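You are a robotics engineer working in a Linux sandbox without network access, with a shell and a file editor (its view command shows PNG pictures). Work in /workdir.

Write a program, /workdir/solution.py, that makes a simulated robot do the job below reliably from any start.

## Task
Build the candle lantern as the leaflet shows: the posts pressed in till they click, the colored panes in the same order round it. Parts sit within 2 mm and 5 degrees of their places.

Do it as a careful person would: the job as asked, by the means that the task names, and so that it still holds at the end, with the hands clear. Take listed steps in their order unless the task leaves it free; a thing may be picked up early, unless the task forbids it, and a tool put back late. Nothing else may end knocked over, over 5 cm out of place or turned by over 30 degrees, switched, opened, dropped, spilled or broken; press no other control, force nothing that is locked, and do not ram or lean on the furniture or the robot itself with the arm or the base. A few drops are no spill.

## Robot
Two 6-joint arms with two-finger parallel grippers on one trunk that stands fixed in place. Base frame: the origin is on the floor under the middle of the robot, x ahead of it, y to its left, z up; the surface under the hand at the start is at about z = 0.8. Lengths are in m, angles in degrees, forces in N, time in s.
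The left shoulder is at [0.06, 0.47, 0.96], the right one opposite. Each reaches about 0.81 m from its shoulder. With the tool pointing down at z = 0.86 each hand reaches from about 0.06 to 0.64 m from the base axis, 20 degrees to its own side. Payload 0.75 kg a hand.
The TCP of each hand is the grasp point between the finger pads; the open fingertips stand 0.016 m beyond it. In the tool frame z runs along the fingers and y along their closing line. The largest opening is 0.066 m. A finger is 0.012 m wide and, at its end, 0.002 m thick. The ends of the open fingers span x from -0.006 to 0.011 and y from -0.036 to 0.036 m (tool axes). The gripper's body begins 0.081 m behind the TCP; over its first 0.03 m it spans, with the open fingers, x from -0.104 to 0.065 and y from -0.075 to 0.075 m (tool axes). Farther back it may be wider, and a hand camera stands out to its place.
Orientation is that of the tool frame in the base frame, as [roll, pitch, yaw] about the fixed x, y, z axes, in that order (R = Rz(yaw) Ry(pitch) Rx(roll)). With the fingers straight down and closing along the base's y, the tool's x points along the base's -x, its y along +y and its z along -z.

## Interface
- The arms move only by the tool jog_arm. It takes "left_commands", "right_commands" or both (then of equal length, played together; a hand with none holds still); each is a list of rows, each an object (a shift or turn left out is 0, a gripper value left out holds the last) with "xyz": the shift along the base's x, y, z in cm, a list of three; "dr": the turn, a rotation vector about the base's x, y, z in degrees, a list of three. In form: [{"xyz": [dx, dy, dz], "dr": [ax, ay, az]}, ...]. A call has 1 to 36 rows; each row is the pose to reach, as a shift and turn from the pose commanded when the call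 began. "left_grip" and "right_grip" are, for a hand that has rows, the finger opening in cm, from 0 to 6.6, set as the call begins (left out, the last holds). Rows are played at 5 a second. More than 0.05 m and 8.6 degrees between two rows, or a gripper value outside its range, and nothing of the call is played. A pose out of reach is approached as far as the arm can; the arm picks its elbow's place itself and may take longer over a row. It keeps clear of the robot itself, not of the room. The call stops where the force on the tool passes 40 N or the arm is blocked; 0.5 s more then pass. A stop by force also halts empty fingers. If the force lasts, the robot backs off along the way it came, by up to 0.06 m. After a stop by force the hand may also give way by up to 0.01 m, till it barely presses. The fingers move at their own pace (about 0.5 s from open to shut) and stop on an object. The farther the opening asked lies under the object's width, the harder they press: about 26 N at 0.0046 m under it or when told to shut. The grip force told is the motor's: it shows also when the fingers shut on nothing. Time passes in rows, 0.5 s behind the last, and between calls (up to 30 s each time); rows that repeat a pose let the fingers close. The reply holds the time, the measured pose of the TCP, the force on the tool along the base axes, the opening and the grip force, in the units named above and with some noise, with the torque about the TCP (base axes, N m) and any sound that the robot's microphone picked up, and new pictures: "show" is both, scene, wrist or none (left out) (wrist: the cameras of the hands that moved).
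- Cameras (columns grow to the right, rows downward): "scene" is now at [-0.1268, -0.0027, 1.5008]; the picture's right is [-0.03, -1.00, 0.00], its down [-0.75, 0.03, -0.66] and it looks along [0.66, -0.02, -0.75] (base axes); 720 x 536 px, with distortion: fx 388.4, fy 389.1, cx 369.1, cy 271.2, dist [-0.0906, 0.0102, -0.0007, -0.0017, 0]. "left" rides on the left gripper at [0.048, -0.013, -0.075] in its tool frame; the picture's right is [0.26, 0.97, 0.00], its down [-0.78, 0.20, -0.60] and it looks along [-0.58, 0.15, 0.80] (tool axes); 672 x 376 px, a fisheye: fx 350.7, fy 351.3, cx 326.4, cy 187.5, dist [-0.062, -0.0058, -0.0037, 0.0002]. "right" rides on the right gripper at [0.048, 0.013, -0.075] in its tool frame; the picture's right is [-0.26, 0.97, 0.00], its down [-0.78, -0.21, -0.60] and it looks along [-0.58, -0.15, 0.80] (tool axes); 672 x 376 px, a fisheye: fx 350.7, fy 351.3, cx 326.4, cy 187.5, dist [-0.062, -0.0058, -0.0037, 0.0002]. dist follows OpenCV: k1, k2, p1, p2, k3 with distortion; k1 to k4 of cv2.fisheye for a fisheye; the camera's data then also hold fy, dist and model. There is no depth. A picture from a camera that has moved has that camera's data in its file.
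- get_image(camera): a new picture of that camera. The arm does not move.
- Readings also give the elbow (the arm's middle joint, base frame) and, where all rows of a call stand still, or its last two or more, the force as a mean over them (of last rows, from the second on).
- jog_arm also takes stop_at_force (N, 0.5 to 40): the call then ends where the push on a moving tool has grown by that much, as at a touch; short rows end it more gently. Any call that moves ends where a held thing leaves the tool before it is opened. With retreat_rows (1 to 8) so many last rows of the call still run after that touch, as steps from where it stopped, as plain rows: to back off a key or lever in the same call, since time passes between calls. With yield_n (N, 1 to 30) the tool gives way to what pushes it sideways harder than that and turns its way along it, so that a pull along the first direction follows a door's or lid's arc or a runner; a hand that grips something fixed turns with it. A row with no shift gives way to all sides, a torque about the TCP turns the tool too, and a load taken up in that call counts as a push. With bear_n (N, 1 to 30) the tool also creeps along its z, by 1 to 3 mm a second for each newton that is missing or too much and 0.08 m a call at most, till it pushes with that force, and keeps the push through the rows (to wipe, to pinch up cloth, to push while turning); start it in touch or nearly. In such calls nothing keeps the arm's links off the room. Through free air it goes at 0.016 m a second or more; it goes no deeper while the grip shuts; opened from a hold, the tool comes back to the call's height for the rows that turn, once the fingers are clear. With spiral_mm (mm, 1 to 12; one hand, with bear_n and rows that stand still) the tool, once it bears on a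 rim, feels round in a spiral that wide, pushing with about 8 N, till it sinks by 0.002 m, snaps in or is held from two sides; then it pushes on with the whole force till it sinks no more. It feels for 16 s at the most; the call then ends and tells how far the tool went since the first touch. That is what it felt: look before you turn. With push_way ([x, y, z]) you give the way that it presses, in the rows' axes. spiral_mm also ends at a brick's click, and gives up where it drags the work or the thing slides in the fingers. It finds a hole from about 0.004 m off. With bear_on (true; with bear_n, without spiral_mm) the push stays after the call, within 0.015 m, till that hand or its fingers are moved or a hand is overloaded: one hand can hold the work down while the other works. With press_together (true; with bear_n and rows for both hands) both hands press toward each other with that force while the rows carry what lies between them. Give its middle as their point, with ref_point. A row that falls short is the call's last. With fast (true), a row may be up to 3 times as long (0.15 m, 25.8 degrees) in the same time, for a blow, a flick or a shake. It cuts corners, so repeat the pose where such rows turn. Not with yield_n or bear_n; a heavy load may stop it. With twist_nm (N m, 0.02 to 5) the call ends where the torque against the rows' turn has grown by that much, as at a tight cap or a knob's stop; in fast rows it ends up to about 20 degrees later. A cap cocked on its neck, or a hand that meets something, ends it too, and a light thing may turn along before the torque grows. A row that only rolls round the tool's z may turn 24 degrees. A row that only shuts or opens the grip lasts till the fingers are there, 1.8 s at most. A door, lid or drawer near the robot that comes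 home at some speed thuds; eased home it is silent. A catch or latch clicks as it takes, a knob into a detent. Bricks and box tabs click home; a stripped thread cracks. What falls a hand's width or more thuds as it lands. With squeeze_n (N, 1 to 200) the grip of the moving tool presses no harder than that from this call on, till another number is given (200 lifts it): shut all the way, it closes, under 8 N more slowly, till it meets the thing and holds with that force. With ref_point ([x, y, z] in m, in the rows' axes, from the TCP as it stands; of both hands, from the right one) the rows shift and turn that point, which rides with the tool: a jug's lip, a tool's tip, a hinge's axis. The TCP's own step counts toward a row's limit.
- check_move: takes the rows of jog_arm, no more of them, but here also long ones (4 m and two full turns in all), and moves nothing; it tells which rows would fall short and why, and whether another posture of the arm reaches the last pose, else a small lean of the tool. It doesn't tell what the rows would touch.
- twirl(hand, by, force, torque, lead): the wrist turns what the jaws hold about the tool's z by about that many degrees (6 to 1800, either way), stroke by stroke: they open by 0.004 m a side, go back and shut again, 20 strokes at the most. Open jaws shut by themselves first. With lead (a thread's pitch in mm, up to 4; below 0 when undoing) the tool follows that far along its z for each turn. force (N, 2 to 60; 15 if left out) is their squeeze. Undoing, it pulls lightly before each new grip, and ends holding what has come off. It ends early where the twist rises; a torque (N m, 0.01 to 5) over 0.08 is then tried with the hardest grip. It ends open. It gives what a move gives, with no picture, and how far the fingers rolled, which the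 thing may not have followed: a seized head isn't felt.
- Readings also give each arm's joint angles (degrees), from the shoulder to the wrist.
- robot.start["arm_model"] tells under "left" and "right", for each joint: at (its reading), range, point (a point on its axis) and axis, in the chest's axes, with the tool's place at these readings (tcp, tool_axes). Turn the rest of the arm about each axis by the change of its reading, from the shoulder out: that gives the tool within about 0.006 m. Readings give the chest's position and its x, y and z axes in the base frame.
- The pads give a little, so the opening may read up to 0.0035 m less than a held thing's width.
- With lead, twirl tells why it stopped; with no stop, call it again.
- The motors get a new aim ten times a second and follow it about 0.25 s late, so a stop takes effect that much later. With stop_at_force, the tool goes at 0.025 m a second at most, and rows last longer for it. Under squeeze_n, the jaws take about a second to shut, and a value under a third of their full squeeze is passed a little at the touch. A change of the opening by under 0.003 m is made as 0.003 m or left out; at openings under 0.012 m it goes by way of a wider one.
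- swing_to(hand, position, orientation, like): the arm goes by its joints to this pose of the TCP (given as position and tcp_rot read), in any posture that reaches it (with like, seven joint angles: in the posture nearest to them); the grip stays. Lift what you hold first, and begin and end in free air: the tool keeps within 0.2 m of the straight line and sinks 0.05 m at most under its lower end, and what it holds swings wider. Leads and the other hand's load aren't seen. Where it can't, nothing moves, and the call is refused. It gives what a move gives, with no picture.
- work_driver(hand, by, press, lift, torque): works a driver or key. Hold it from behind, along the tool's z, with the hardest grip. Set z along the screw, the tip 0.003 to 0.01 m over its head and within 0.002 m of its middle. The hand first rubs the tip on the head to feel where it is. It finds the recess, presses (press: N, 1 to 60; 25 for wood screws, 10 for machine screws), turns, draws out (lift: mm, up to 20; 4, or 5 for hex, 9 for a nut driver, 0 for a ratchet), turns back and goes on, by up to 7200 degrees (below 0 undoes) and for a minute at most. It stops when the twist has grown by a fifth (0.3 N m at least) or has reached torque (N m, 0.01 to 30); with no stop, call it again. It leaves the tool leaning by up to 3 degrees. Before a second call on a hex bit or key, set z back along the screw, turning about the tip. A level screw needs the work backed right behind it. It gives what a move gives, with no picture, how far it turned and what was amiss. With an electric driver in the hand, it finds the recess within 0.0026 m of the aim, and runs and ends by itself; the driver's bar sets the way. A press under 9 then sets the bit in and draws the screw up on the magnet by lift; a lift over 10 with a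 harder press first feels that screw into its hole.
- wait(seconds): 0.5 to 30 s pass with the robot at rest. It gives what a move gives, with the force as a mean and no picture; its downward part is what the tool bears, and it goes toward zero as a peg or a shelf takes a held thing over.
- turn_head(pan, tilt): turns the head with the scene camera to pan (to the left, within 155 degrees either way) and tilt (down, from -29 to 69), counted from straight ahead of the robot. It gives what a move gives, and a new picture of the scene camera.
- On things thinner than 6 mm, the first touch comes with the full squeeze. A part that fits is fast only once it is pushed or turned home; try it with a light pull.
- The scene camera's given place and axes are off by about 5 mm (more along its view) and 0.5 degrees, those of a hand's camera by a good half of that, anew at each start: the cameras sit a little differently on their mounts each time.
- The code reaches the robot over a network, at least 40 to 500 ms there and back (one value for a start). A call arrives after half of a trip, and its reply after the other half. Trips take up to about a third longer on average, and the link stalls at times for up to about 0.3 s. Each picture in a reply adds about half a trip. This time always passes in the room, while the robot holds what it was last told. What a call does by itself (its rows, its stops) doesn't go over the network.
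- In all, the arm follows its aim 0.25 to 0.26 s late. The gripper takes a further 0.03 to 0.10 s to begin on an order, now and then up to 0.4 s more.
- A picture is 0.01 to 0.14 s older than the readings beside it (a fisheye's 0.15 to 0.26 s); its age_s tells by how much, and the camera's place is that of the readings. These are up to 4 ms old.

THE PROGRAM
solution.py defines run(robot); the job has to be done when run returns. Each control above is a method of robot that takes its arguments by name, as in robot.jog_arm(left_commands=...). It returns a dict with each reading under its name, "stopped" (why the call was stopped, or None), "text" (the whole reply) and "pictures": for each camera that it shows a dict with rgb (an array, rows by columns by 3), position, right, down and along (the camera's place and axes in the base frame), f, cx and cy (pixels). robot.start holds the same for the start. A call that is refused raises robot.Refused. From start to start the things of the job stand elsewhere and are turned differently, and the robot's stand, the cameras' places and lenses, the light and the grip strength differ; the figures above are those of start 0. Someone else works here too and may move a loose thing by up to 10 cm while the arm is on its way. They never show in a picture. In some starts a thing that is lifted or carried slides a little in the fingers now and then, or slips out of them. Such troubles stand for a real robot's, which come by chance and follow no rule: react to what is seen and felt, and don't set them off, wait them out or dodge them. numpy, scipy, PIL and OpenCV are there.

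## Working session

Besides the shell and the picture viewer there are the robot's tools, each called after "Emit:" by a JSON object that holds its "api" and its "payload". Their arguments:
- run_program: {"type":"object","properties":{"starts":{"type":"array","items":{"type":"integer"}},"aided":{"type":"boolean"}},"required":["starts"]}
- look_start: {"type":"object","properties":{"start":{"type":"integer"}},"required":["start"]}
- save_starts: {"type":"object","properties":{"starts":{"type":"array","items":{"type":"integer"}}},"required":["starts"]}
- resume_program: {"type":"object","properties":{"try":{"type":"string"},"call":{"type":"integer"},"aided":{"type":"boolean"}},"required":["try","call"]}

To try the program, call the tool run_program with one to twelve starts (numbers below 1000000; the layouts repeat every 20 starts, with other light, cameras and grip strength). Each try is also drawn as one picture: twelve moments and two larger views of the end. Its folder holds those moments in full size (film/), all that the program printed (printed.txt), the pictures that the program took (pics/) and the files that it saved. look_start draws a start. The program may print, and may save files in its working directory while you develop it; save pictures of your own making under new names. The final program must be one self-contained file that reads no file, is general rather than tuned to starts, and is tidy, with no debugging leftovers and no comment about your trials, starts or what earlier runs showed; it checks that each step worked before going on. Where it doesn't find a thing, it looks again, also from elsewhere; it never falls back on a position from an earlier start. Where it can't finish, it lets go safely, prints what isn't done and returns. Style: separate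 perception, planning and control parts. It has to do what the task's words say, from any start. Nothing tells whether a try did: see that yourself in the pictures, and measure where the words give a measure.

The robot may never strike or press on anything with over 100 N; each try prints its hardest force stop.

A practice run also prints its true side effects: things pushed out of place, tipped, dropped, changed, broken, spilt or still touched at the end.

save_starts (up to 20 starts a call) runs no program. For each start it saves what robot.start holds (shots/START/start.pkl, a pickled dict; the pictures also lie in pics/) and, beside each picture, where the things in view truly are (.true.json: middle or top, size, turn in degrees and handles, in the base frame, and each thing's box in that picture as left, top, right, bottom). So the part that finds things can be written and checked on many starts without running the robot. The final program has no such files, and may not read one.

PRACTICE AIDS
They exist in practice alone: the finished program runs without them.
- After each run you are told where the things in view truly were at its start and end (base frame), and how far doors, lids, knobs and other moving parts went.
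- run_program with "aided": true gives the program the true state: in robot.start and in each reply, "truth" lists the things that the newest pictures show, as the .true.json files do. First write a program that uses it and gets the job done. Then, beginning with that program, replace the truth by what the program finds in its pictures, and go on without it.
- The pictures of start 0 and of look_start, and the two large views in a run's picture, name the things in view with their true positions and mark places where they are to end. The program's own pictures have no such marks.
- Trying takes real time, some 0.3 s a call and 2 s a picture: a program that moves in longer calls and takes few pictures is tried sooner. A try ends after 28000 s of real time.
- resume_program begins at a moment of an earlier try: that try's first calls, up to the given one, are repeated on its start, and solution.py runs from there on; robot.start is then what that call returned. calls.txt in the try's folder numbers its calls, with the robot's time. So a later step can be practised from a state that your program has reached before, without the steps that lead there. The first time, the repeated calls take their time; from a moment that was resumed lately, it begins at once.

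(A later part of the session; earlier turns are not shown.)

```bash
cd /workdir && cat src/g_plan.py
```

```text
# ======================================================================================
# Planning: the leaflet's steps, grips, routes, and where the lantern has to stand for them
# ======================================================================================

DOWN = turn(Y * np.pi)


def grip(along, height, tilt, roll=0):
    """The tool in a part's frame, from millimetres and degrees; it leans toward its camera, that is toward -x."""
    return shift(along * MM, 0, height * MM) @ turn(X * roll * DEG) @ turn(-Y * tilt * DEG) @ DOWN @ shift(x=-3 * MM)


@dataclass
class Kind:
    """How a kind of part is handled."""
    shape: Shape
    grips: list
    symmetry: int       # turns about its z axis that leave it alike
    width: float        # between the pads
    opening: float      # of the fingers on their way to it
    easy_tilt: float    # of the tool, up to which the part and its place stay well in view
    lift: float = 0.0   # that frees it from its rack
    depth: float = 0.0  # from the rim of its place down to its seat
    foot: float = 0.0   # height of the face that goes in first
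    half: float = 0.0   # half the length of that face
    play: float = 0.0   # to each side, in its place
    glide: float = 0.0  # how far it may slide down by itself where the fingers cannot follow
    covers: bool = False  # it hides the lantern from the camera of the hand that holds it
    clicks: bool = False  # it has to be pressed home

    @property
    def loose(self):
        """The opening that lets it go."""
        return self.width + 12 * MM

    def fingers(self):
        """Points on the gripper as it holds the part and as it lets go."""
        return np.vstack([gripper_cloud(self.width), gripper_cloud(self.loose)])

    def turns(self):
        return np.array([turn(Z * 2 * np.pi * k / self.symmetry) for k in range(self.symmetry)])

    def holds(self):
        """Tool poses in the part's frame, by turn and grip."""
        return self.turns()[:, None] @ np.array(self.grips)

    def awkwardness(self):
        """By grip: a cost for leaning, and for holding higher up than the first grip does."""
        return np.array([(lean_of(pose @ DOWN) / self.easy_tilt) ** 2 + max(0, (pose - self.grips[0])[2, 3]) / (5 * MM)
                         for pose in self.grips])


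KINDS = {
    "plinth": Kind(PLINTH, [shift(y=side * 41 * MM) @ grip(-tilt / 5, 8 - tilt / 30, tilt)
                            for side in (-1, 1) for tilt in (0, 15, 30)], 4, 42 * MM, 58 * MM, 30 * DEG),
    "candle": Kind(CANDLE, [grip(0, 42, 0), grip(0, 42, 7), grip(0, 50, 0), grip(0, 50, 7), grip(0, 40, 15), grip(0, 40, 30),
                            grip(0, 38, 45), grip(-5, 32, 60), grip(-6, 35, 68)],
                   12, 37.5 * MM, 62 * MM, 30 * DEG, lift=15 * MM, depth=11 * MM, play=0.85 * MM),
    "post": Kind(POST, [grip(0, 62, 0), grip(0, 45, 12), grip(0, 38, 24), grip(-8, 30, 60)],
                 4, 16 * MM, 42 * MM, 9 * DEG, lift=25 * MM, depth=10 * MM, foot=-10 * MM, half=4.5 * MM, play=0.35 * MM,
                 clicks=True),
    "pin": Kind(POST, [grip(0, 118, 0), grip(0, 118, 12), grip(0, 117, 24)], 4, 6 * MM, 26 * MM, 9 * DEG),
    "pane": Kind(PANE, [grip(-20, 86, 0), grip(-15, 86, 15), grip(-15, 87, 25), grip(-20, 88, 35), grip(-28, 86, 43)],
                 2, 3 * MM, 24 * MM, 28 * DEG, lift=25 * MM, depth=100 * MM, half=43 * MM, play=0.7 * MM, glide=20 * MM),
    "top": Kind(TOP, [grip(-10 if tilt == 0 else 0, 54 if roll == 0 else 52, tilt, roll) for tilt in (0, 15, 30, 45)
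                      for roll in (0, -20, 20, -35, 35)],
                2, 14 * MM, 44 * MM, 30 * DEG, lift=15 * MM, depth=11 * MM, half=30 * MM, play=1.5 * MM, covers=True),
}


def kind_of(name):
    return KINDS[name.split()[-1]]


@dataclass(eq=False)
class Step:
    """A part, the hand that fits it and its seat in the lantern's frame."""
    name: str
    hand: str
    seat: np.ndarray
    any_side: bool = False  # the lantern still looks alike from all four sides

    @property
    def kind(self):
        return kind_of(self.name)


STEPS = [
    Step("candle", "left", shift(z=-11 * MM), any_side=True),
    Step("first post", "left", shift(48 * MM, 48 * MM), any_side=True),
    Step("second post", "left", shift(48 * MM, -48 * MM)),
    Step("third post", "left", shift(-48 * MM, 48 * MM)),
    Step("fourth post", "left", shift(-48 * MM, -48 * MM)),
    Step("pink pane", "right", level(-48 * MM, 0, 0, 90 * DEG), any_side=True),
    Step("blue pane", "right", level(0, 48 * MM, 0, 0)),
    Step("green pane", "right", level(0, -48 * MM, 0, 0)),
    Step("yellow pane", "right", level(48 * MM, 0, 0, 90 * DEG)),
    Step("top", "right", shift(z=100 * MM)),
]


def gripper_cloud(opening):
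    """Points on the fingers and, with a margin, on the gripper's body, in the tool's frame."""
    blade = FINGER_HULLS[0]
    ends = blade.points[np.unique(np.sort(blade.simplices[:, [[0, 1], [1, 2], [2, 0]]].reshape(-1, 2)), axis=0)]
    finger = np.vstack([*np.linspace(ends[:, 0], ends[:, 1], 7), FINGER_HULLS[1].points[::2]]) + Y * opening / 2
    body = np.mgrid[-108:70:16, -79:80:15.8, -109:-76:16].reshape(3, -1).T
    body = body[(body[:, 2] == -77) | (np.abs(body[:, 0] + 20) == 88) | (np.abs(body[:, 1]) > 78)]
    wrist = np.mgrid[-60:61:30, -60:61:30, -220:-120:30].reshape(3, -1).T
    return np.vstack([finger, finger * (1, -1, 1), body * MM, wrist * MM])


class Obstacles:
    """Shapes at their poses, the table and, if the bench's frame is given, the clutter on it."""

    def __init__(self, items, bench=None):
        self.items = [(shape, inverse(pose)) for shape, pose in items]
        self.bench = bench

    def add(self, shape, pose):
        self.items.append((shape, inverse(pose)))

    def solid_gap(self, points):
        return min([points[:, 2].min() - TABLE] + [shape.distance(apply(view, points)) for shape, view in self.items])

    def clutter_gap(self, points):
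        return np.inf if self.bench is None else CLUTTER.distance(apply(inverse(self.bench), points))

    def clearance(self, points):
        return min(self.solid_gap(points), self.clutter_gap(points))

    def crowding(self, tool, cloud, least_gap=1 * MM):
        """A cost that grows as the gripper comes near something; infinite where it leaves less than the least gap."""
        points = apply(tool, cloud)
        gap = self.solid_gap(points)
        if gap < least_gap:
            return np.inf
        return max(0.0, 1 - gap / (10 * MM)) ** 2 + max(0.0, 1 - self.clutter_gap(points) / (10 * MM))


def squares_gap(stands, pose, half):
    """The gap between the plinth, at each of the stands, and a rectangle on the table."""
    local = inverse(level(*pose[:3, 3], yaw_of(pose))) @ stands
    centres, axes = local[:, :2, 3], local[:, :2, :2]
    along_rectangle = np.abs(centres) - half - 62 * MM * np.abs(axes).sum(2)
    along_plinth = np.abs(np.einsum("ni,nij->nj", centres, axes)) - 62 * MM - np.einsum("i,nij->nj", half, np.abs(axes))
    return np.maximum(along_rectangle.max(1), along_plinth.max(1))


class Planner:
    """Chooses grips, routes and stands from what is believed. It moves nothing."""

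    HEADROOM, ROUTE_GAP, STAND_GAP, SAFE_HEIGHT = 16 * MM, 20 * MM, 8 * MM, 0.945
    SPARE, SLIDE_COST, BEARABLE_COST = 0.45, 2.0, 6.0
    SIGHT = np.array([-0.5, 0, 0.87])

    def __init__(self, belief):
        self.belief, self.linkages = belief, belief.linkages
        self.quarter, self.blur = np.eye(4), 0.0

    @property
    def lantern(self):
        return self.belief.pose("plinth") @ self.quarter

    @property
    def bench(self):
        """The frame midway between the mats, if they have been found."""
        return between(*map(self.belief.pose, MATS), 0.5) if MATS[0] in self.belief.bodies else None

    def seated(self):
        return self.belief.children("plinth")

    def obstacles(self, *without):
        parts = [(body.shape, self.belief.pose(name)) for name, body in self.belief.bodies.items()
                 if name not in without and body.parent not in HANDS]
        return Obstacles(parts, self.bench)

    def traffic(self, hand):
        """The obstacles to a hand, with the other hand and the room that it needs to set down what it holds."""
        obstacles, other = self.obstacles(), OTHER[hand]
        obstacles.add(GRIPPER_ROOM, self.belief.pose(other))
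        for name, drop in itertools.product(self.belief.children(other), (0, 0.06, 0.12)):
            obstacles.add(GRIPPER_ROOM, raised(self.belief.pose(other), -drop))
            obstacles.add(kind_of(name).shape, raised(self.belief.pose(name), -drop))
        return obstacles

    def varied(self, costs):
        """After a failure the costs are blurred, so that the next try goes another way."""
        return costs + self.blur * self.belief.random.random(np.shape(costs))

    # Grips

    def hold_costs(self, hand, kind, pose, heights, obstacles, cloud, least_gap=1 * MM):
        """By turn and grip: the cost of holding a part from the lower to the upper height over this pose."""
        lower, upper = (raised(pose, height) @ kind.holds() for height in heights)
        costs = np.maximum(self.linkages[hand].strain(lower), self.linkages[hand].strain(upper))
        for index in zip(*np.nonzero(np.isfinite(costs))):
            costs[index] += obstacles.crowding(lower[index], cloud, least_gap)
        return costs

    def pick_costs(self, step):
        kind = step.kind
        return kind.awkwardness() + self.hold_costs(step.hand, kind, self.belief.pose(step.name), (0, kind.lift),
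                                                    self.obstacles(step.name), gripper_cloud(kind.opening))

    def cheapest(self, kind, costs):
        best = np.unravel_index(self.varied(costs).argmin(), costs.shape)
        return kind.holds()[best] if np.isfinite(costs[best]) else None

    def choose_hold(self, step):
        """The tool's pose in the part's frame that serves best to take it and to fit it, or None."""
        kind, picks = step.kind, self.pick_costs(step)
        costs = picks + self.hold_costs(step.hand, kind, self.lantern @ step.seat, (kind.glide, kind.depth + self.HEADROOM),
                                        self.obstacles(step.name), kind.fingers()).min(0)
        return self.cheapest(kind, costs)

    def choose_push(self, step):
        """The tool's pose in a post's frame at which the fingertips stand on it, round its pin."""
        kind = KINDS["pin"]
        costs = kind.awkwardness() + self.hold_costs(step.hand, kind, self.belief.pose(step.name), (0, 0),
                                                     self.obstacles(step.name), kind.fingers())
        return self.cheapest(kind, costs)

    def choose_seat(self, step):
        """Among the turns of the seat that are alike: the best for the part as it is held, or None."""
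        kind = replace(step.kind, grips=[self.belief.relative(step.hand, step.name)])
        costs = self.hold_costs(step.hand, kind, self.lantern @ step.seat, (kind.glide, kind.depth + self.HEADROOM / 2),
                                self.obstacles(), kind.fingers(), -5 * MM)[:, 0]
        return self.quarter @ step.seat @ kind.turns()[costs.argmin()] if np.isfinite(costs.min()) else None

    def release_height(self, kind, tool):
        """How far over this pose the fingers have to stay."""
        obstacles, cloud, highest = self.obstacles(), kind.fingers(), 1.4 * kind.glide
        return next((height for height in np.arange(0, highest, 2 * MM)
                     if obstacles.solid_gap(apply(raised(tool, height), cloud)) > 2 * MM), highest)

    def dip_offsets(self, step, seat, pattern):
        """A search pattern, given outward from the shoulder and across in units of the play, in the seat's frame."""
        outward = unit(apply(inverse(self.belief.pose("plinth") @ seat), self.linkages[step.hand].shoulder)[:2] * -1)
        offsets = step.kind.play * pattern @ np.array([outward, outward[::-1] * (-1, 1)])
        return offsets[np.linalg.norm(offsets, axis=1) < 2 * MM]

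    def as_gripped(self, hand, name, hold):
        """A part's pose in the tool's frame once the pads have squared and centred it."""
        step = step_of(self.belief.relative(name, hand) @ hold)
        return nudge(step * (1, 0, 1, 0, 1, 0)) @ inverse(hold)

    def neighbours(self, name):
        """The loose parts nearest to a part; they help to tell it from its like."""
        place = self.belief.pose(name)[:3, 3]
        gaps = {other: np.linalg.norm(self.belief.pose(other)[:3, 3] - place)
                for other in self.belief.children(None) if other not in (name, *MATS)}
        return [other for other in sorted(gaps, key=gaps.get)[:2] if gaps[other] < 0.12]

    # Routes

    def within_reach(self, hand, tool, pivot):
        """The pose, leaned toward the shoulder about the pivot as far as elbow and wrist require."""
        axis = unit(np.cross(pivot - self.linkages[hand].shoulder, Z))
        leaned = np.array([shift(*pivot) @ turn(axis * angle) @ shift(*-pivot) @ tool
                           for angle in np.arange(0, 80, 2) * DEG])
        joints = self.linkages[hand].solve(leaned)
        return leaned[np.argmax((joints[:, 2] > Linkage.LOW[2] + 2 * DEG) & (joints[:, 4] < Linkage.HIGH[4] - 2 * DEG))]

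    def load(self, hand, opening):
        """Points on the gripper and on what it holds, in the tool's frame."""
        held = [apply(self.belief.relative(name, hand), body.shape.cloud())
                for name, body in self.belief.bodies.items() if body.parent == hand]
        return np.vstack([gripper_cloud(opening), *held])

    def route(self, hand, goal, opening):
        """Tool poses that lead up, across and down to the goal, no higher than it takes, and the gap that they leave."""
        linkage, cloud, obstacles = self.linkages[hand], self.load(hand, opening), self.traffic(hand)

        def climb(tool, height):
            points = apply(tool, cloud)
            lowest = points[points[:, 2].argmin()]
            rises = np.linspace(0, max(0, height - lowest[2]), 2 + int(max(0, height - lowest[2]) / (25 * MM)))
            return [self.within_reach(hand, raised(tool, rise), lowest + Z * rise) for rise in rises]

        routes = []
        for height in np.arange(0.8, 1.03, 0.03):
            up, down = climb(self.belief.pose(hand), height), climb(goal, height)
            first, last = linkage.solve(up[-1]), linkage.solve(down[-1])
            count = 2 + int(np.max(np.abs(last - first) / (np.array([3, 3, 5, 6, 6, 6.5]) * DEG)))
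            across = [linkage.tool(joints) for joints in np.linspace(first, last, count)]
            gap = min(obstacles.clearance(apply(tool, cloud)) for tool in across)
            routes.append((up[1:] + across + down[::-1], gap))
            if gap > self.ROUTE_GAP:
                break
        return max(routes, key=lambda route: route[1])

    def viewpoints(self, hand, target):
        """Tool poses, the best first, from which the hand's camera sees the target between the open fingers.

        They keep over the tallest part, wherever that may stand. Beside a working hand, those across its view are best.
        """
        linkage, eye, other = self.linkages[hand], self.belief.mounts[hand][:3, 3], OTHER[hand]
        heading, obstacles = np.arctan2(*(target - linkage.shoulder)[1::-1]), self.traffic(hand)
        cloud, views = gripper_cloud(66 * MM), []
        for yaw, tilt, distance in itertools.product(range(-80, 81, 20), range(0, 51, 10), (0.23, 0.27, 0.31, 0.35, 0.4)):
            rotation = turn(Z * (heading + yaw * DEG)) @ turn(-Y * tilt * DEG) @ DOWN
            tool = posed(rotation, target - apply(rotation, eye * (1, 0, 1) + distance * self.SIGHT))
            cost = linkage.strain(tool) + 10 * distance + (yaw / 60) ** 2
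            if self.belief.children(other):
                cost += ((tilt - 25) / 15) ** 2 + 1.5 * (tool[:3, 1] @ self.belief.pose(other)[:3, 1]) ** 2
            else:
                cost += (tilt / 30) ** 2
            points = apply(tool, cloud)
            if np.isfinite(cost) and points[:, 2].min() > self.SAFE_HEIGHT and obstacles.clearance(points) > self.ROUTE_GAP:
                views.append((self.varied(cost), tool))
        return (tool for _, tool in sorted(views, key=lambda view: view[0]))

    # Stands

    def stand_costs(self, steps, stands, spare):
        """By step and stand of the lantern: the cost of the best way to do the step."""
        costs = []
        for step in steps:
            kind, linkage = step.kind, self.linkages[step.hand]
            earlier = Obstacles([(PLINTH, self.lantern)] + [(other.kind.shape, self.lantern @ other.seat)
                                                            for other in STEPS[:STEPS.index(step)]])
            if self.belief.children(step.hand) == [step.name]:
                kind, picks = replace(kind, grips=[self.belief.relative(step.hand, step.name)]), 0
            else:
                picks = self.pick_costs(step).min(0) if step.name in self.belief.bodies else kind.awkwardness()
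            cloud, holds = kind.fingers(), raised(step.seat, kind.glide) @ kind.holds()
            fixed = picks + np.array([[earlier.crowding(self.lantern @ hold, cloud) for hold in row] for row in holds])
            tools = stands[:, None] @ holds[np.isfinite(fixed)]
            strain = np.maximum(linkage.strain(tools, spare),
                                linkage.strain(raised(tools, kind.depth + self.HEADROOM - kind.glide), spare))
            costs.append(np.min(strain + fixed[np.isfinite(fixed)], axis=1, initial=np.inf))
        return np.array(costs)

    @staticmethod
    def merits(costs):
        """For each stand: the worth of the steps that it serves in a row, less their costs."""
        served = np.cumprod(np.isfinite(costs), axis=0).astype(bool)
        worth = np.r_[100, np.full(len(costs) - 1, 8)][:, None]
        return np.where(served, np.maximum(worth - costs, 0), 0).sum(0)

    def stand_gaps(self, stands):
        """How far the lantern would be from the loose things and from the ends of the known table."""
        local = inverse(self.bench) @ stands
        depth, extent = local[:, 0, 3], 62 * MM * np.abs(local[:, 0, :2]).sum(1)
        gaps = [depth - extent + 115 * MM, 125 * MM - depth - extent]
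        for name in set(self.belief.children(None)) - {"plinth"}:
            pose = self.belief.pose(name)
            flat = level(*pose[:3, 3], yaw_of(pose))
            points = apply(inverse(flat) @ pose, self.belief.bodies[name].shape.cloud())[:, :2]
            gaps.append(squares_gap(stands, flat @ shift(*(points.min(0) + points.max(0)) / 2), np.ptp(points, 0) / 2))
        return np.min(gaps, axis=0)

    def free_stands(self, yaws):
        """Stands between the mats, a centimetre apart."""
        places = apply(self.bench, np.mgrid[-0.06:0.061:0.01, -0.1:0.101:0.01, 0:1].reshape(3, -1).T)
        stands = np.array([level(x, y, PLINTH_TOP, yaw) for yaw in yaws for x, y, _ in places])
        return stands[self.stand_gaps(stands) > self.STAND_GAP]

    def choose_quarter(self, steps):
        """While the lantern is alike from all sides, names its sides as suits the coming steps best."""
        if steps[0].any_side:
            quarters = KINDS["plinth"].turns()
            self.quarter = quarters[self.merits(self.stand_costs(steps, self.belief.pose("plinth") @ quarters, 0.1)).argmax()]

    def better_stand(self, steps):
        """Where the lantern should be slid for the coming steps, or None if it may stay."""
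        self.choose_quarter(steps)
        now = self.lantern
        costs = self.stand_costs(steps, now[None], 0.1)
        if costs[0, 0] < self.BEARABLE_COST and not steps[0].any_side:
            return None
        stands = self.free_stands(yaw_of(now) + np.arange(0, 360, 7.5) * DEG)
        turns = wrap(np.arctan2(stands[:, 1, 0], stands[:, 0, 0]) - yaw_of(now), (90 if steps[0].any_side else 360) * DEG)
        effort = self.SLIDE_COST + np.abs(turns) / (90 * DEG) + np.linalg.norm(stands[:, :2, 3] - now[:2, 3], axis=1) / 0.1
        for spare in (self.SPARE, self.SPARE / 2):
            gains = self.merits(self.stand_costs(steps, stands, spare)) - effort - self.merits(costs)
            if gains.max(initial=0) > 0:
                return level(*stands[gains.argmax(), :3, 3], yaw_of(now) + turns[gains.argmax()])
        return None

    def slide_path(self, goal, turning):
        """Stands on the way to the goal; where a turning corner needs room, the way gives it."""
        now = self.lantern
        count = 2 + int(max(abs(turning) / (6 * DEG), np.linalg.norm(goal[:2, 3] - now[:2, 3]) / 0.012))
        steps = np.array([shift(x, y) for x, y in np.mgrid[-0.04:0.041:0.004, -0.06:0.061:0.004].reshape(2, -1).T])
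        path = [now]
        for share in np.linspace(0, 1, count)[1:]:
            stands = steps @ level(*(now + share * (goal - now))[:3, 3], yaw_of(now) + share * turning)
            lack = np.maximum(0, self.STAND_GAP - self.stand_gaps(stands))
            path.append(stands[np.argmin(np.linalg.norm(steps[:, :2, 3], axis=1) + 5 * lack)])

    def choose_stroke(self, goal, favourite):
        """Hand, handle, hold and stands of the stroke that slides the lantern farthest toward the goal."""
        seated, strokes, free = self.seated(), [], [hand for hand in HANDS if not self.belief.children(hand)]
        turning = wrap(yaw_of(goal) - yaw_of(self.lantern))
        for way in [turning] + [turning - np.sign(turning) * 2 * np.pi] * int(abs(turning) > 150 * DEG):
            path = self.slide_path(goal, way)
            for hand, name in itertools.product(free, seated or ["plinth"]):
                kind = kind_of(name)
                holds = kind.holds().reshape(-1, 4, 4)
                tools = (path @ inverse(self.lantern) @ self.belief.pose(name))[:, None] @ holds
                strain = self.linkages[hand].strain(tools, 0.15)
                reached = np.cumprod(np.isfinite(strain), axis=0).astype(bool)
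                for index in np.nonzero(reached[1])[0]:
                    count = reached[:, index].sum()
                    cost = (strain[:count, index].max() + np.tile(kind.awkwardness(), kind.symmetry)[index]
                            + 2 * (hand != favourite) + {"pane": 4, "candle": 8}.get(name.split()[-1], 0))
                    strokes.append((cost + 12 * (1 - count / len(path)) + 4 * (count < len(path)), hand, name,
                                    holds[index], path[:count], tools[:count, index]))
        loose = self.obstacles("plinth", *seated)
        for _, hand, name, hold, stands, tools in sorted(strokes, key=lambda stroke: stroke[0]):
            cloud = gripper_cloud(kind_of(name).opening)
            if (np.isfinite(self.obstacles(name).crowding(tools[0], cloud))
                    and all(np.isfinite(loose.crowding(tool, cloud)) for tool in tools)):
                return hand, name, hold, stands
        return None
```

```bash
cd /workdir && cat src/p_job.py
```

```text
# ======================================================================================
# The job: each step is done, checked, and tried again where it went wrong
# ======================================================================================

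class Builder:
    PARKS = {"left": posed(DOWN, (0.3, 0.6, 1.08)), "right": posed(DOWN, (0.3, -0.6, 1.08))}
    GAZES = ((0, 50), (14, 42), (-14, 58))
    SURVEYED = {"mat": spread(3, 0.5, 0.2, 1), "plinth": spread(3, 0.5, 0.2, 2), "top": spread(3, 3, 3, 2),
                "pane": spread(2, 1, 1.5, 1.5), "post": spread(2.5, 1, 1.5, 3), "candle": spread(5, 4, 10, 0.1)}
    FALLEN, HEAD_ERROR, RACK_ERROR = spread(8, 3, 5, 8), spread(9, 0, 0, 0), spread(5, 0, 0, 0)
    IN_HAND = np.array([1 * MM, 0.5 * MM, 1 * MM, 1.5 * DEG, 2 * DEG, 1.5 * DEG])
    DIPS = np.array([(0, 0), (0, 0), (-1, 0), (0, 0), (0, 1), (0, -1), (1, 0), (-1, 1), (-1, -1),
                     (-2, 0), (-2, 2), (-2, -2), (-3, 0), (0, 2), (0, -2), (2, 0)])
    TRIES = 5

    def __init__(self, robot):
        self.rig = Rig(robot)
        self.belief, self.arms = self.rig.belief, self.rig.arms
        self.planner = Planner(self.belief)
        self.steps, self.doubts = list(STEPS), []
        self.first_survey, self.oriented, self.origins = None, set(), {}

    # Getting about

    def make_room(self, hand):
        """Parks the other hand, unless that is at work."""
        if not self.belief.children(OTHER[hand]):
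            self.park(OTHER[hand])

    def travel(self, hand, goal, opening=None):
        """Goes to a tool pose over whatever is in the way."""
        self.make_room(hand)
        arm = self.arms[hand]
        opening = None if self.belief.children(hand) else opening
        arm.move(*self.planner.route(hand, goal, max(arm.opening, opening or 0))[0], grip=opening)

    def park(self, hand):
        arm = self.arms[hand]
        if gap_between(arm.tool, self.PARKS[hand])[0] > 0.06:
            arm.move(*self.planner.route(hand, self.PARKS[hand], arm.opening)[0])

    def let_go(self, hand, kind):
        """Opens the fingers and draws them back along their length."""
        arm = self.arms[hand]
        arm.grip(kind.loose)
        for back, opening in ((35 * MM, None), (40 * MM, 60 * MM)):
            arm.move(self.planner.within_reach(hand, arm.tool @ shift(z=-back), arm.tool[:3, 3]), stride=14 * MM, grip=opening)

    # Finding things

    def locate(self, survey):
        """The poses, by name, of what a survey finds of the mats, the lantern and the loose parts."""
        if not survey.mats:
            return {}
        fixed = [(name, self.belief.bodies[name].shape, self.belief.bodies[name].pose) for name in self.planner.seated()]
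        found = {**dict(zip(MATS, survey.mats)), "plinth": survey.find("plinth", PLINTH, fixed)}
        loose = [step.name for step in self.steps if not self.holds(step)]
        for name in reversed(loose):
            found[name] = survey.find(name, kind_of(name).shape)
        posts = [name for name in loose if name.endswith("post") and found[name] is not None]
        found.update(zip(posts, sorted((found[name] for name in posts), key=lambda pose: (lean_of(pose) < 1, pose[1, 3]))))
        return {name: pose for name, pose in found.items() if pose is not None}

    def found_at(self, name, pose):
        deviations = self.SURVEYED[name.split()[-1]] if lean_of(pose) < 1 else self.FALLEN
        self.belief.place(name, MAT if name in MATS else kind_of(name).shape, pose, deviations)

    def survey(self):
        """Starts afresh with all that stands on the table, as the head's camera sees it."""
        step, sights = self.steps[0], []
        for pan, tilt in self.GAZES:
            survey = Survey(self.rig.head_picture(pan, tilt), self.first_survey)
            found = self.locate(survey)
            note('survey', {name: fmt(pose) for name, pose in found.items()})
            if "plinth" in found:
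                sights.append((step.name in found, survey, found))
                if step.name in found or self.holds(step):
                    break
        if not sights:
            raise Mishap("the plinth cannot be found")
        _, survey, found = max(sights, key=lambda sight: sight[0])
        self.first_survey = self.first_survey or survey
        if "plinth" in self.belief.bodies:
            before = yaw_of(self.belief.pose("plinth"))
            found["plinth"] = level(*found["plinth"][:3, 3], before + wrap(yaw_of(found["plinth"]) - before, 90 * DEG))
        for name in self.belief.children(None):
            del self.belief.bodies[name]
        for name, pose in found.items():
            self.found_at(name, pose)
        self.belief.doubt_together(found, self.HEAD_ERROR)
        for kind in Survey.RACKS:
            self.belief.doubt_together([name for name in found if name.endswith(kind)], self.RACK_ERROR)
        self.oriented.clear()

    def glances(self, hand, target, *names):
        """Sightings of the named parts by a free hand's camera, from one side after another."""
        self.make_room(hand)
        tried = []
        for tool in self.planner.viewpoints(hand, target):
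            if (len(tried) < 4 and all(gap_between(tool, other)[1] > 35 * DEG for other in tried)
                    and self.planner.route(hand, tool, 66 * MM)[1] > 10 * MM):
                tried.append(tool)
                self.travel(hand, tool, 66 * MM)
                note('view', hand, 'cam', (self.belief.pose((hand, 'mount'))[:3, 3] - target).round(3), 'tilt %.0f' % (lean_of(tool @ DOWN) / DEG))
                yield self.arms[hand].look(*names)

    def inspect(self, hand, name, views=1, company=(), target=None):
        """Looks at a part till it has been seen so many times."""
        for seen in self.glances(hand, self.belief.middle(name) if target is None else target, name, *company):
            views -= bool(seen[name])
            if views == 0:
                return
        raise Mishap(f"the {name} is not where it was")

    def orient(self, hand):
        """Ties a hand's sense of place to the lantern and the mats."""
        if hand not in self.oriented:
            self.inspect(hand, "plinth", 2, MATS)
            self.oriented.add(hand)

    # Taking hold

    def reach_for(self, hand, name, hold, company, opening):
        """Puts the open fingers round a part, guided by the hand's camera, which follows the first of the company."""
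        arm = self.arms[hand]

        def tool(back, aside=0.0):
            pose = self.belief.pose(name) @ hold
            return self.planner.within_reach(hand, pose @ shift(aside, 0, -back), pose[:3, 3])

        self.travel(hand, tool(85 * MM, 15 * MM), max(opening, 50 * MM))
        if not arm.look(*company)[company[0]]:
            raise Mishap(f"the {name} is not where it was")
        arm.move(tool(45 * MM), grip=opening)
        if arm.look(*company)[company[0]].missing:
            raise Mishap(f"the {name} has been moved")
        arm.move(tool(0), stride=12 * MM)
        note('reach', name, fmt(inverse(hold) @ self.belief.relative(hand, name)))

    def take(self, step):
        arm, kind, name = self.arms[step.hand], step.kind, step.name
        hold = self.planner.choose_hold(step)
        if hold is None:
            raise Mishap(f"the {name} is out of reach")
        note('hold', name, fmt(hold @ DOWN), 'tilt %.0f' % (lean_of(hold @ DOWN) / DEG))
        self.reach_for(step.hand, name, hold, [name] + self.planner.neighbours(name), kind.opening)
        arm.grip(0)
        status(arm, 'gripped')
        self.origins[name] = self.belief.pose(name)
        self.rig.sounds.clear()
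        self.belief.place(name, kind.shape, arm.tool @ self.planner.as_gripped(step.hand, name, hold), self.IN_HAND, step.hand)
        arm.move(raised(arm.tool, kind.lift), stride=6 * MM)
        self.check_held(step)
        note('held', fmt(hold @ self.belief.relative(name, step.hand)))

    def holds(self, step):
        return step.name in self.belief.children(step.hand)

    def feels_held(self, step):
        return step.kind.width / 3 < self.arms[step.hand].opening < step.kind.width + 6 * MM

    def check_held(self, step, *others, seen_already=False):
        """Makes sure that the part is between the fingers, and finds how it sits there."""
        arm, name = self.arms[step.hand], step.name
        if not self.feels_held(step):
            raise Mishap(f"the {name} is not in the hand")
        if arm.look(name, *others)[name].missing and not seen_already:
            self.belief.doubt(name, 2.5 * Belief.GRIP_SLACK)
            if not arm.look(name, *others)[name]:
                raise Mishap(f"the {name} is not seen in the hand")

    # Fitting

    def tool_for(self, step, seat, height, offset=(0, 0)):
        """The tool's pose with the held part this far over its seat."""
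        return self.belief.pose("plinth") @ seat @ shift(*offset, height) @ self.belief.relative(step.hand, step.name)

    def foot(self, step):
        return apply(self.belief.pose(step.name), Z * step.kind.foot)

    def foot_ends(self, step, seat):
        """Where the ends of the part's foot are, from their places on the rim."""
        ends = np.array([(-step.kind.half, 0, step.kind.foot), (step.kind.half, 0, step.kind.foot)])
        return apply(inverse(seat) @ self.belief.relative(step.name, "plinth"), ends) - ends - Z * step.kind.depth

    def check_both(self, step):
        """Looks at the lantern and the held part, from the side and from the hand that holds it."""
        side = self.arms[OTHER[step.hand]].look("plinth", step.name)
        if side["plinth"].missing:
            raise Mishap("the lantern has been moved")
        self.check_held(step, *["plinth"] * (not step.kind.covers), seen_already=bool(side[step.name]))

    def carry(self, step, seat):
        """Brings the held part to just over its seat, and the other hand's camera to where it sees both."""
        kind, hand = step.kind, step.hand
        rim = apply(self.belief.pose("plinth") @ seat, Z * (kind.foot + kind.depth))

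        def over(height):
            return self.planner.within_reach(hand, self.tool_for(step, seat, kind.depth + height), rim + Z * height)

        self.travel(hand, over(max(22 * MM, Planner.SAFE_HEIGHT - rim[2])))
        self.inspect(OTHER[hand], "plinth", company=[step.name], target=np.r_[rim[:2], PLINTH_TOP + 60 * MM])
        self.arms[hand].move(over(18 * MM))
        self.check_both(step)

    def line_up(self, step, seat, descent, offset):
        """Hovers over the rim till the joints that stick are right, and tells whether they are."""
        kind = step.kind
        for _ in range(6):
            descent.aim(self.tool_for(step, seat, kind.depth, offset), self.foot(step))
            descent.hover((9 * MM, 4 * MM, 3 * MM)[min(descent.landings, 2)])
            self.check_both(step)
            descent.learn()
            descent.aim(self.tool_for(step, seat, kind.depth, offset), self.foot(step))
            miss = descent.stuck_miss(self.foot(step), kind.half)
            note('  hover', (self.foot_ends(step, seat) / MM).round(2).tolist(), 'side %.2f' % (miss / MM), 'dq', ((descent.goal - descent.height * descent.way - descent.arm.joints) / DEG).round(2))
            if descent.landings > 1 and miss < 0.7 * kind.play:
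                break
        return miss < 2 * kind.play

    def enter(self, step, seat, descent):
        """Dips the part on its place, and round about it, till it goes in."""
        arm, kind = self.arms[step.hand], step.kind
        for offset in self.planner.dip_offsets(step, seat, self.DIPS):
            if not self.line_up(step, seat, descent, offset):
                continue
            free = arm.force[2]
            descent.sink(descent.height + 7 * MM)
            note('  SINK', offset / MM, (self.foot_ends(step, seat) / MM).round(2).tolist(), 'F', arm.force, 'free', free, 'q', arm.joints / DEG)
            if arm.force[2] - free < 6 and self.foot_ends(step, seat)[:, 2].max() < -3.5 * MM:
                self.check_both(step)
                note('  seen', (self.foot_ends(step, seat) / MM).round(2).tolist())
                ends = self.foot_ends(step, seat)
                if ends[:, 2].max() < -3 * MM and np.abs(ends[:, :2]).max() < kind.play + 1.5 * MM:
                    return
            self.belief.doubt("plinth", spread(0.7, 0, 0, 0.5))
        raise Mishap(f"the {step.name} does not go in")

    def lower(self, step, seat, descent):
        """Takes the part down as far as the fingers can follow."""
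        arm, kind = self.arms[step.hand], step.kind
        height = self.planner.release_height(kind, self.tool_for(step, seat, 0))
        for tries_left in (3, 2, 1, 0):
            ends = self.foot_ends(step, seat)
            way = ends[:, 2].mean() + kind.depth - height
            status(arm, 'lowered'); note((ends / MM).round(2).tolist(), 'release', height)
            if way < 2.5 * MM + kind.glide / 3 and np.abs(ends[:, 1]).max() < 3 * MM:
                return
            if not tries_left:
                raise Mishap(f"the {step.name} sticks on its way down")
            if kind.glide:
                arm.move(self.tool_for(step, seat, height), stride=8 * MM)
            else:
                descent.sink(np.clip(way, 0, 5 * MM))
            self.check_both(step)

    def click(self, arm, point):
        """Presses ever harder at a point till there is a click, or till the fingers slide."""
        heights = []
        for force in range(8, 37, 4):
            if self.rig.heard("snap") or (heights and heights[0] - heights[-1] > 7 * MM):
                break
            arm.press(point, force)
            heights.append(arm.tool[2, 3])
            status(arm, '  press %d z %.1f' % (force, (heights[-1] - heights[0]) / MM))
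        arm.relax()

    def push_home(self, step):
        """Unless it has clicked, presses a post that stands in its socket down with the fingertips."""
        arm, pin = self.arms[step.hand], KINDS["pin"]
        for _ in range(2):
            hold = None if self.rig.heard("snap") else self.planner.choose_push(step)
            if hold is not None:
                note('NO CLICK')
                self.reach_for(step.hand, step.name, hold, ["plinth", step.name], pin.opening)
                arm.grip(pin.width + 2 * MM)
                self.click(arm, apply(self.belief.pose(step.name), Z * 100 * MM))
                self.let_go(step.hand, pin)
        if not self.rig.heard("snap"):
            self.doubts.append(f"the {step.name} stands in its socket but was not heard to click")

    def suppose_seated(self, step, seat):
        self.belief.place(step.name, step.kind.shape, self.belief.pose("plinth") @ seat, spread(1, 1.5, 1, 1), "plinth")

    def sits(self, step, seat, sighting):
        miss = step_of(inverse(seat) @ self.belief.relative(step.name, "plinth"))
        note('RESULT', step.name, sighting, fmt(nudge(miss)), true_offset(self, step.name, seat))
        return sighting and sighting.match > 0.7 and np.all(np.abs(miss) < spread(2, 2.5, 3, 5))

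    def confirm(self, step, seat, *sightings):
        """Tells whether the part, supposed to be seated, is truly seen there; from then on it rides with the lantern."""
        glances = self.glances(step.hand, self.belief.middle(step.name), "plinth", step.name)
        for seen in itertools.chain(sightings, glances):
            if self.sits(step, seat, seen[step.name]):
                break
            self.suppose_seated(step, seat)
        else:
            del self.belief.bodies[step.name]
            return False
        if step.kind.clicks:
            self.push_home(step)
        doubt = spread(0, 0, 0, 0) if step.kind.clicks else spread(0.3, 0.1, 0.1, 0.3)
        self.belief.place(step.name, step.kind.shape, self.belief.pose("plinth") @ seat, doubt, "plinth")
        return True

    def fit(self, step):
        seat = self.planner.choose_seat(step)
        if seat is None:
            raise Mishap(f"the {step.name}'s place is out of reach")
        self.carry(step, seat)
        descent = Descent(self.arms[step.hand])
        self.enter(step, seat, descent)
        self.lower(step, seat, descent)
        if step.kind.clicks:
            self.click(self.arms[step.hand], self.foot(step))
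        self.suppose_seated(step, seat)
        self.belief.doubt("plinth", spread(1.5, 0, 0, 1))
        self.let_go(step.hand, step.kind)
        if not self.confirm(step, seat, self.arms[OTHER[step.hand]].look("plinth", step.name)):
            raise Mishap(f"the {step.name} is not in its place")

    # Sliding the lantern

    def stroke(self, hand, name, hold, stands):
        """Takes the lantern by one of its parts and slides it through the stands."""
        arm = self.arms[hand]
        note('stroke', hand, name, fmt(hold @ DOWN), fmt(stands[0]), fmt(stands[-1]))
        self.orient(hand)
        self.reach_for(hand, name, hold, ["plinth"] + [name] * (name not in self.belief.pieces("plinth")), kind_of(name).opening)
        arm.grip(0)
        status(arm, 'gripped')
        held = inverse(self.planner.lantern) @ arm.tool

        def stand():
            pose = arm.tool @ inverse(held)
            return level(*pose[:2, 3], stands[-1][2, 3], yaw_of(pose))

        arm.move(*(stands[1:] @ held))
        status(arm, 'slid'); note(fmt(stand()))
        arm.move(stands[-1] @ inverse(stand()) @ stands[-1] @ held)
        arm.relax()
        status(arm, 'slid more'); note(fmt(stand()))
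        self.belief.place("plinth", PLINTH, stand() @ inverse(self.planner.quarter), spread(4, 0.5, 0.2, 4))
        self.let_go(hand, kind_of(name))
        self.inspect(hand, "plinth", 1, MATS)
        note('slid to', fmt(self.planner.lantern), 'goal', fmt(stands[-1]))

    def slide(self, goal, favourite):
        for _ in range(4):
            distance, angle = gap_between(self.planner.lantern, goal)
            stroke = self.planner.choose_stroke(goal, favourite) if distance > 12 * MM or angle > 7 * DEG else None
            if stroke is None:
                return
            self.stroke(*stroke)

    # The whole

    def fell_into_place(self, step):
        """Looks whether a part that has left the hand sits in its seat."""
        seat, loose = self.planner.quarter @ step.seat, self.belief.bodies.get(step.name)
        self.suppose_seated(step, seat)
        if self.confirm(step, seat):
            return True
        if loose:
            self.found_at(step.name, loose.pose)
        return False

    def do(self, step):
        self.orient(step.hand)
        if step.name in self.origins and not self.holds(step) and self.fell_into_place(step):
            return
        if step.name not in self.belief.bodies:
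            raise Mishap(f"the {step.name} cannot be found")
        if not self.holds(step) and (step.name == "candle" or lean_of(self.belief.pose(step.name)) > 1):
            self.inspect(step.hand, step.name, 2, self.planner.neighbours(step.name))
            note('inspected', fmt(self.belief.pose(step.name)))
        for _ in range(3):
            goal = self.planner.better_stand([later for later in self.steps if later.hand == step.hand])
            if goal is None:
                break
            self.slide(goal, step.hand)
        if not self.holds(step):
            self.take(step)
        self.fit(step)

    def start_afresh(self, step):
        """Frees the hands from whatever they touch, keeps a part that is still held, and looks round."""
        if step.name in self.planner.seated() or self.holds(step) and not self.feels_held(step):
            del self.belief.bodies[step.name]
        for hand, arm in self.arms.items():
            if not self.belief.children(hand) and arm.opening < 54 * MM:
                arm.grip(arm.opening + 12 * MM, may_stop=True)
        for hand in (OTHER[step.hand], step.hand):
            self.park(hand)
            self.arms[hand].anchor()
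        self.survey()

    def put_back(self, step):
        """Sets a part that could not be fitted down where it came from."""
        arm = self.arms[step.hand]
        tool = self.origins[step.name] @ self.belief.relative(step.hand, step.name)
        self.travel(step.hand, raised(tool, step.kind.lift))
        arm.move(tool, stride=3 * MM, may_stop=True, stop_at_force=15)
        del self.belief.bodies[step.name]
        self.let_go(step.hand, step.kind)

    def build(self):
        """Does the steps in their order, and leaves the hands empty and clear."""
        failures = 0
        while self.steps and failures < self.TRIES:
            step = self.steps[0]
            note('=====', step.name)
            self.planner.blur = failures
            try:
                if failures or step.name not in self.belief.bodies:
                    self.start_afresh(step)
                self.do(step)
                self.steps.pop(0)
                failures = 0
            except Mishap as mishap:
                print(f"While fitting the {step.name}: {mishap}.")
                failures += 1
        chores = [lambda: self.put_back(step)] * (self.holds(step) and self.feels_held(step))
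        for chore in chores + [lambda hand=hand: self.park(hand) for hand in (OTHER[step.hand], step.hand)]:
            try:
                chore()
            except Mishap as mishap:
                print(f"While clearing up: {mishap}.")


def run(robot):
    builder = Builder(robot)
    builder.build()
    left = builder.doubts + [f"the {step.name} is not fitted" for step in builder.steps]
    print(f"Not done: {'; '.join(left)}." if left else "The lantern is built.")
```

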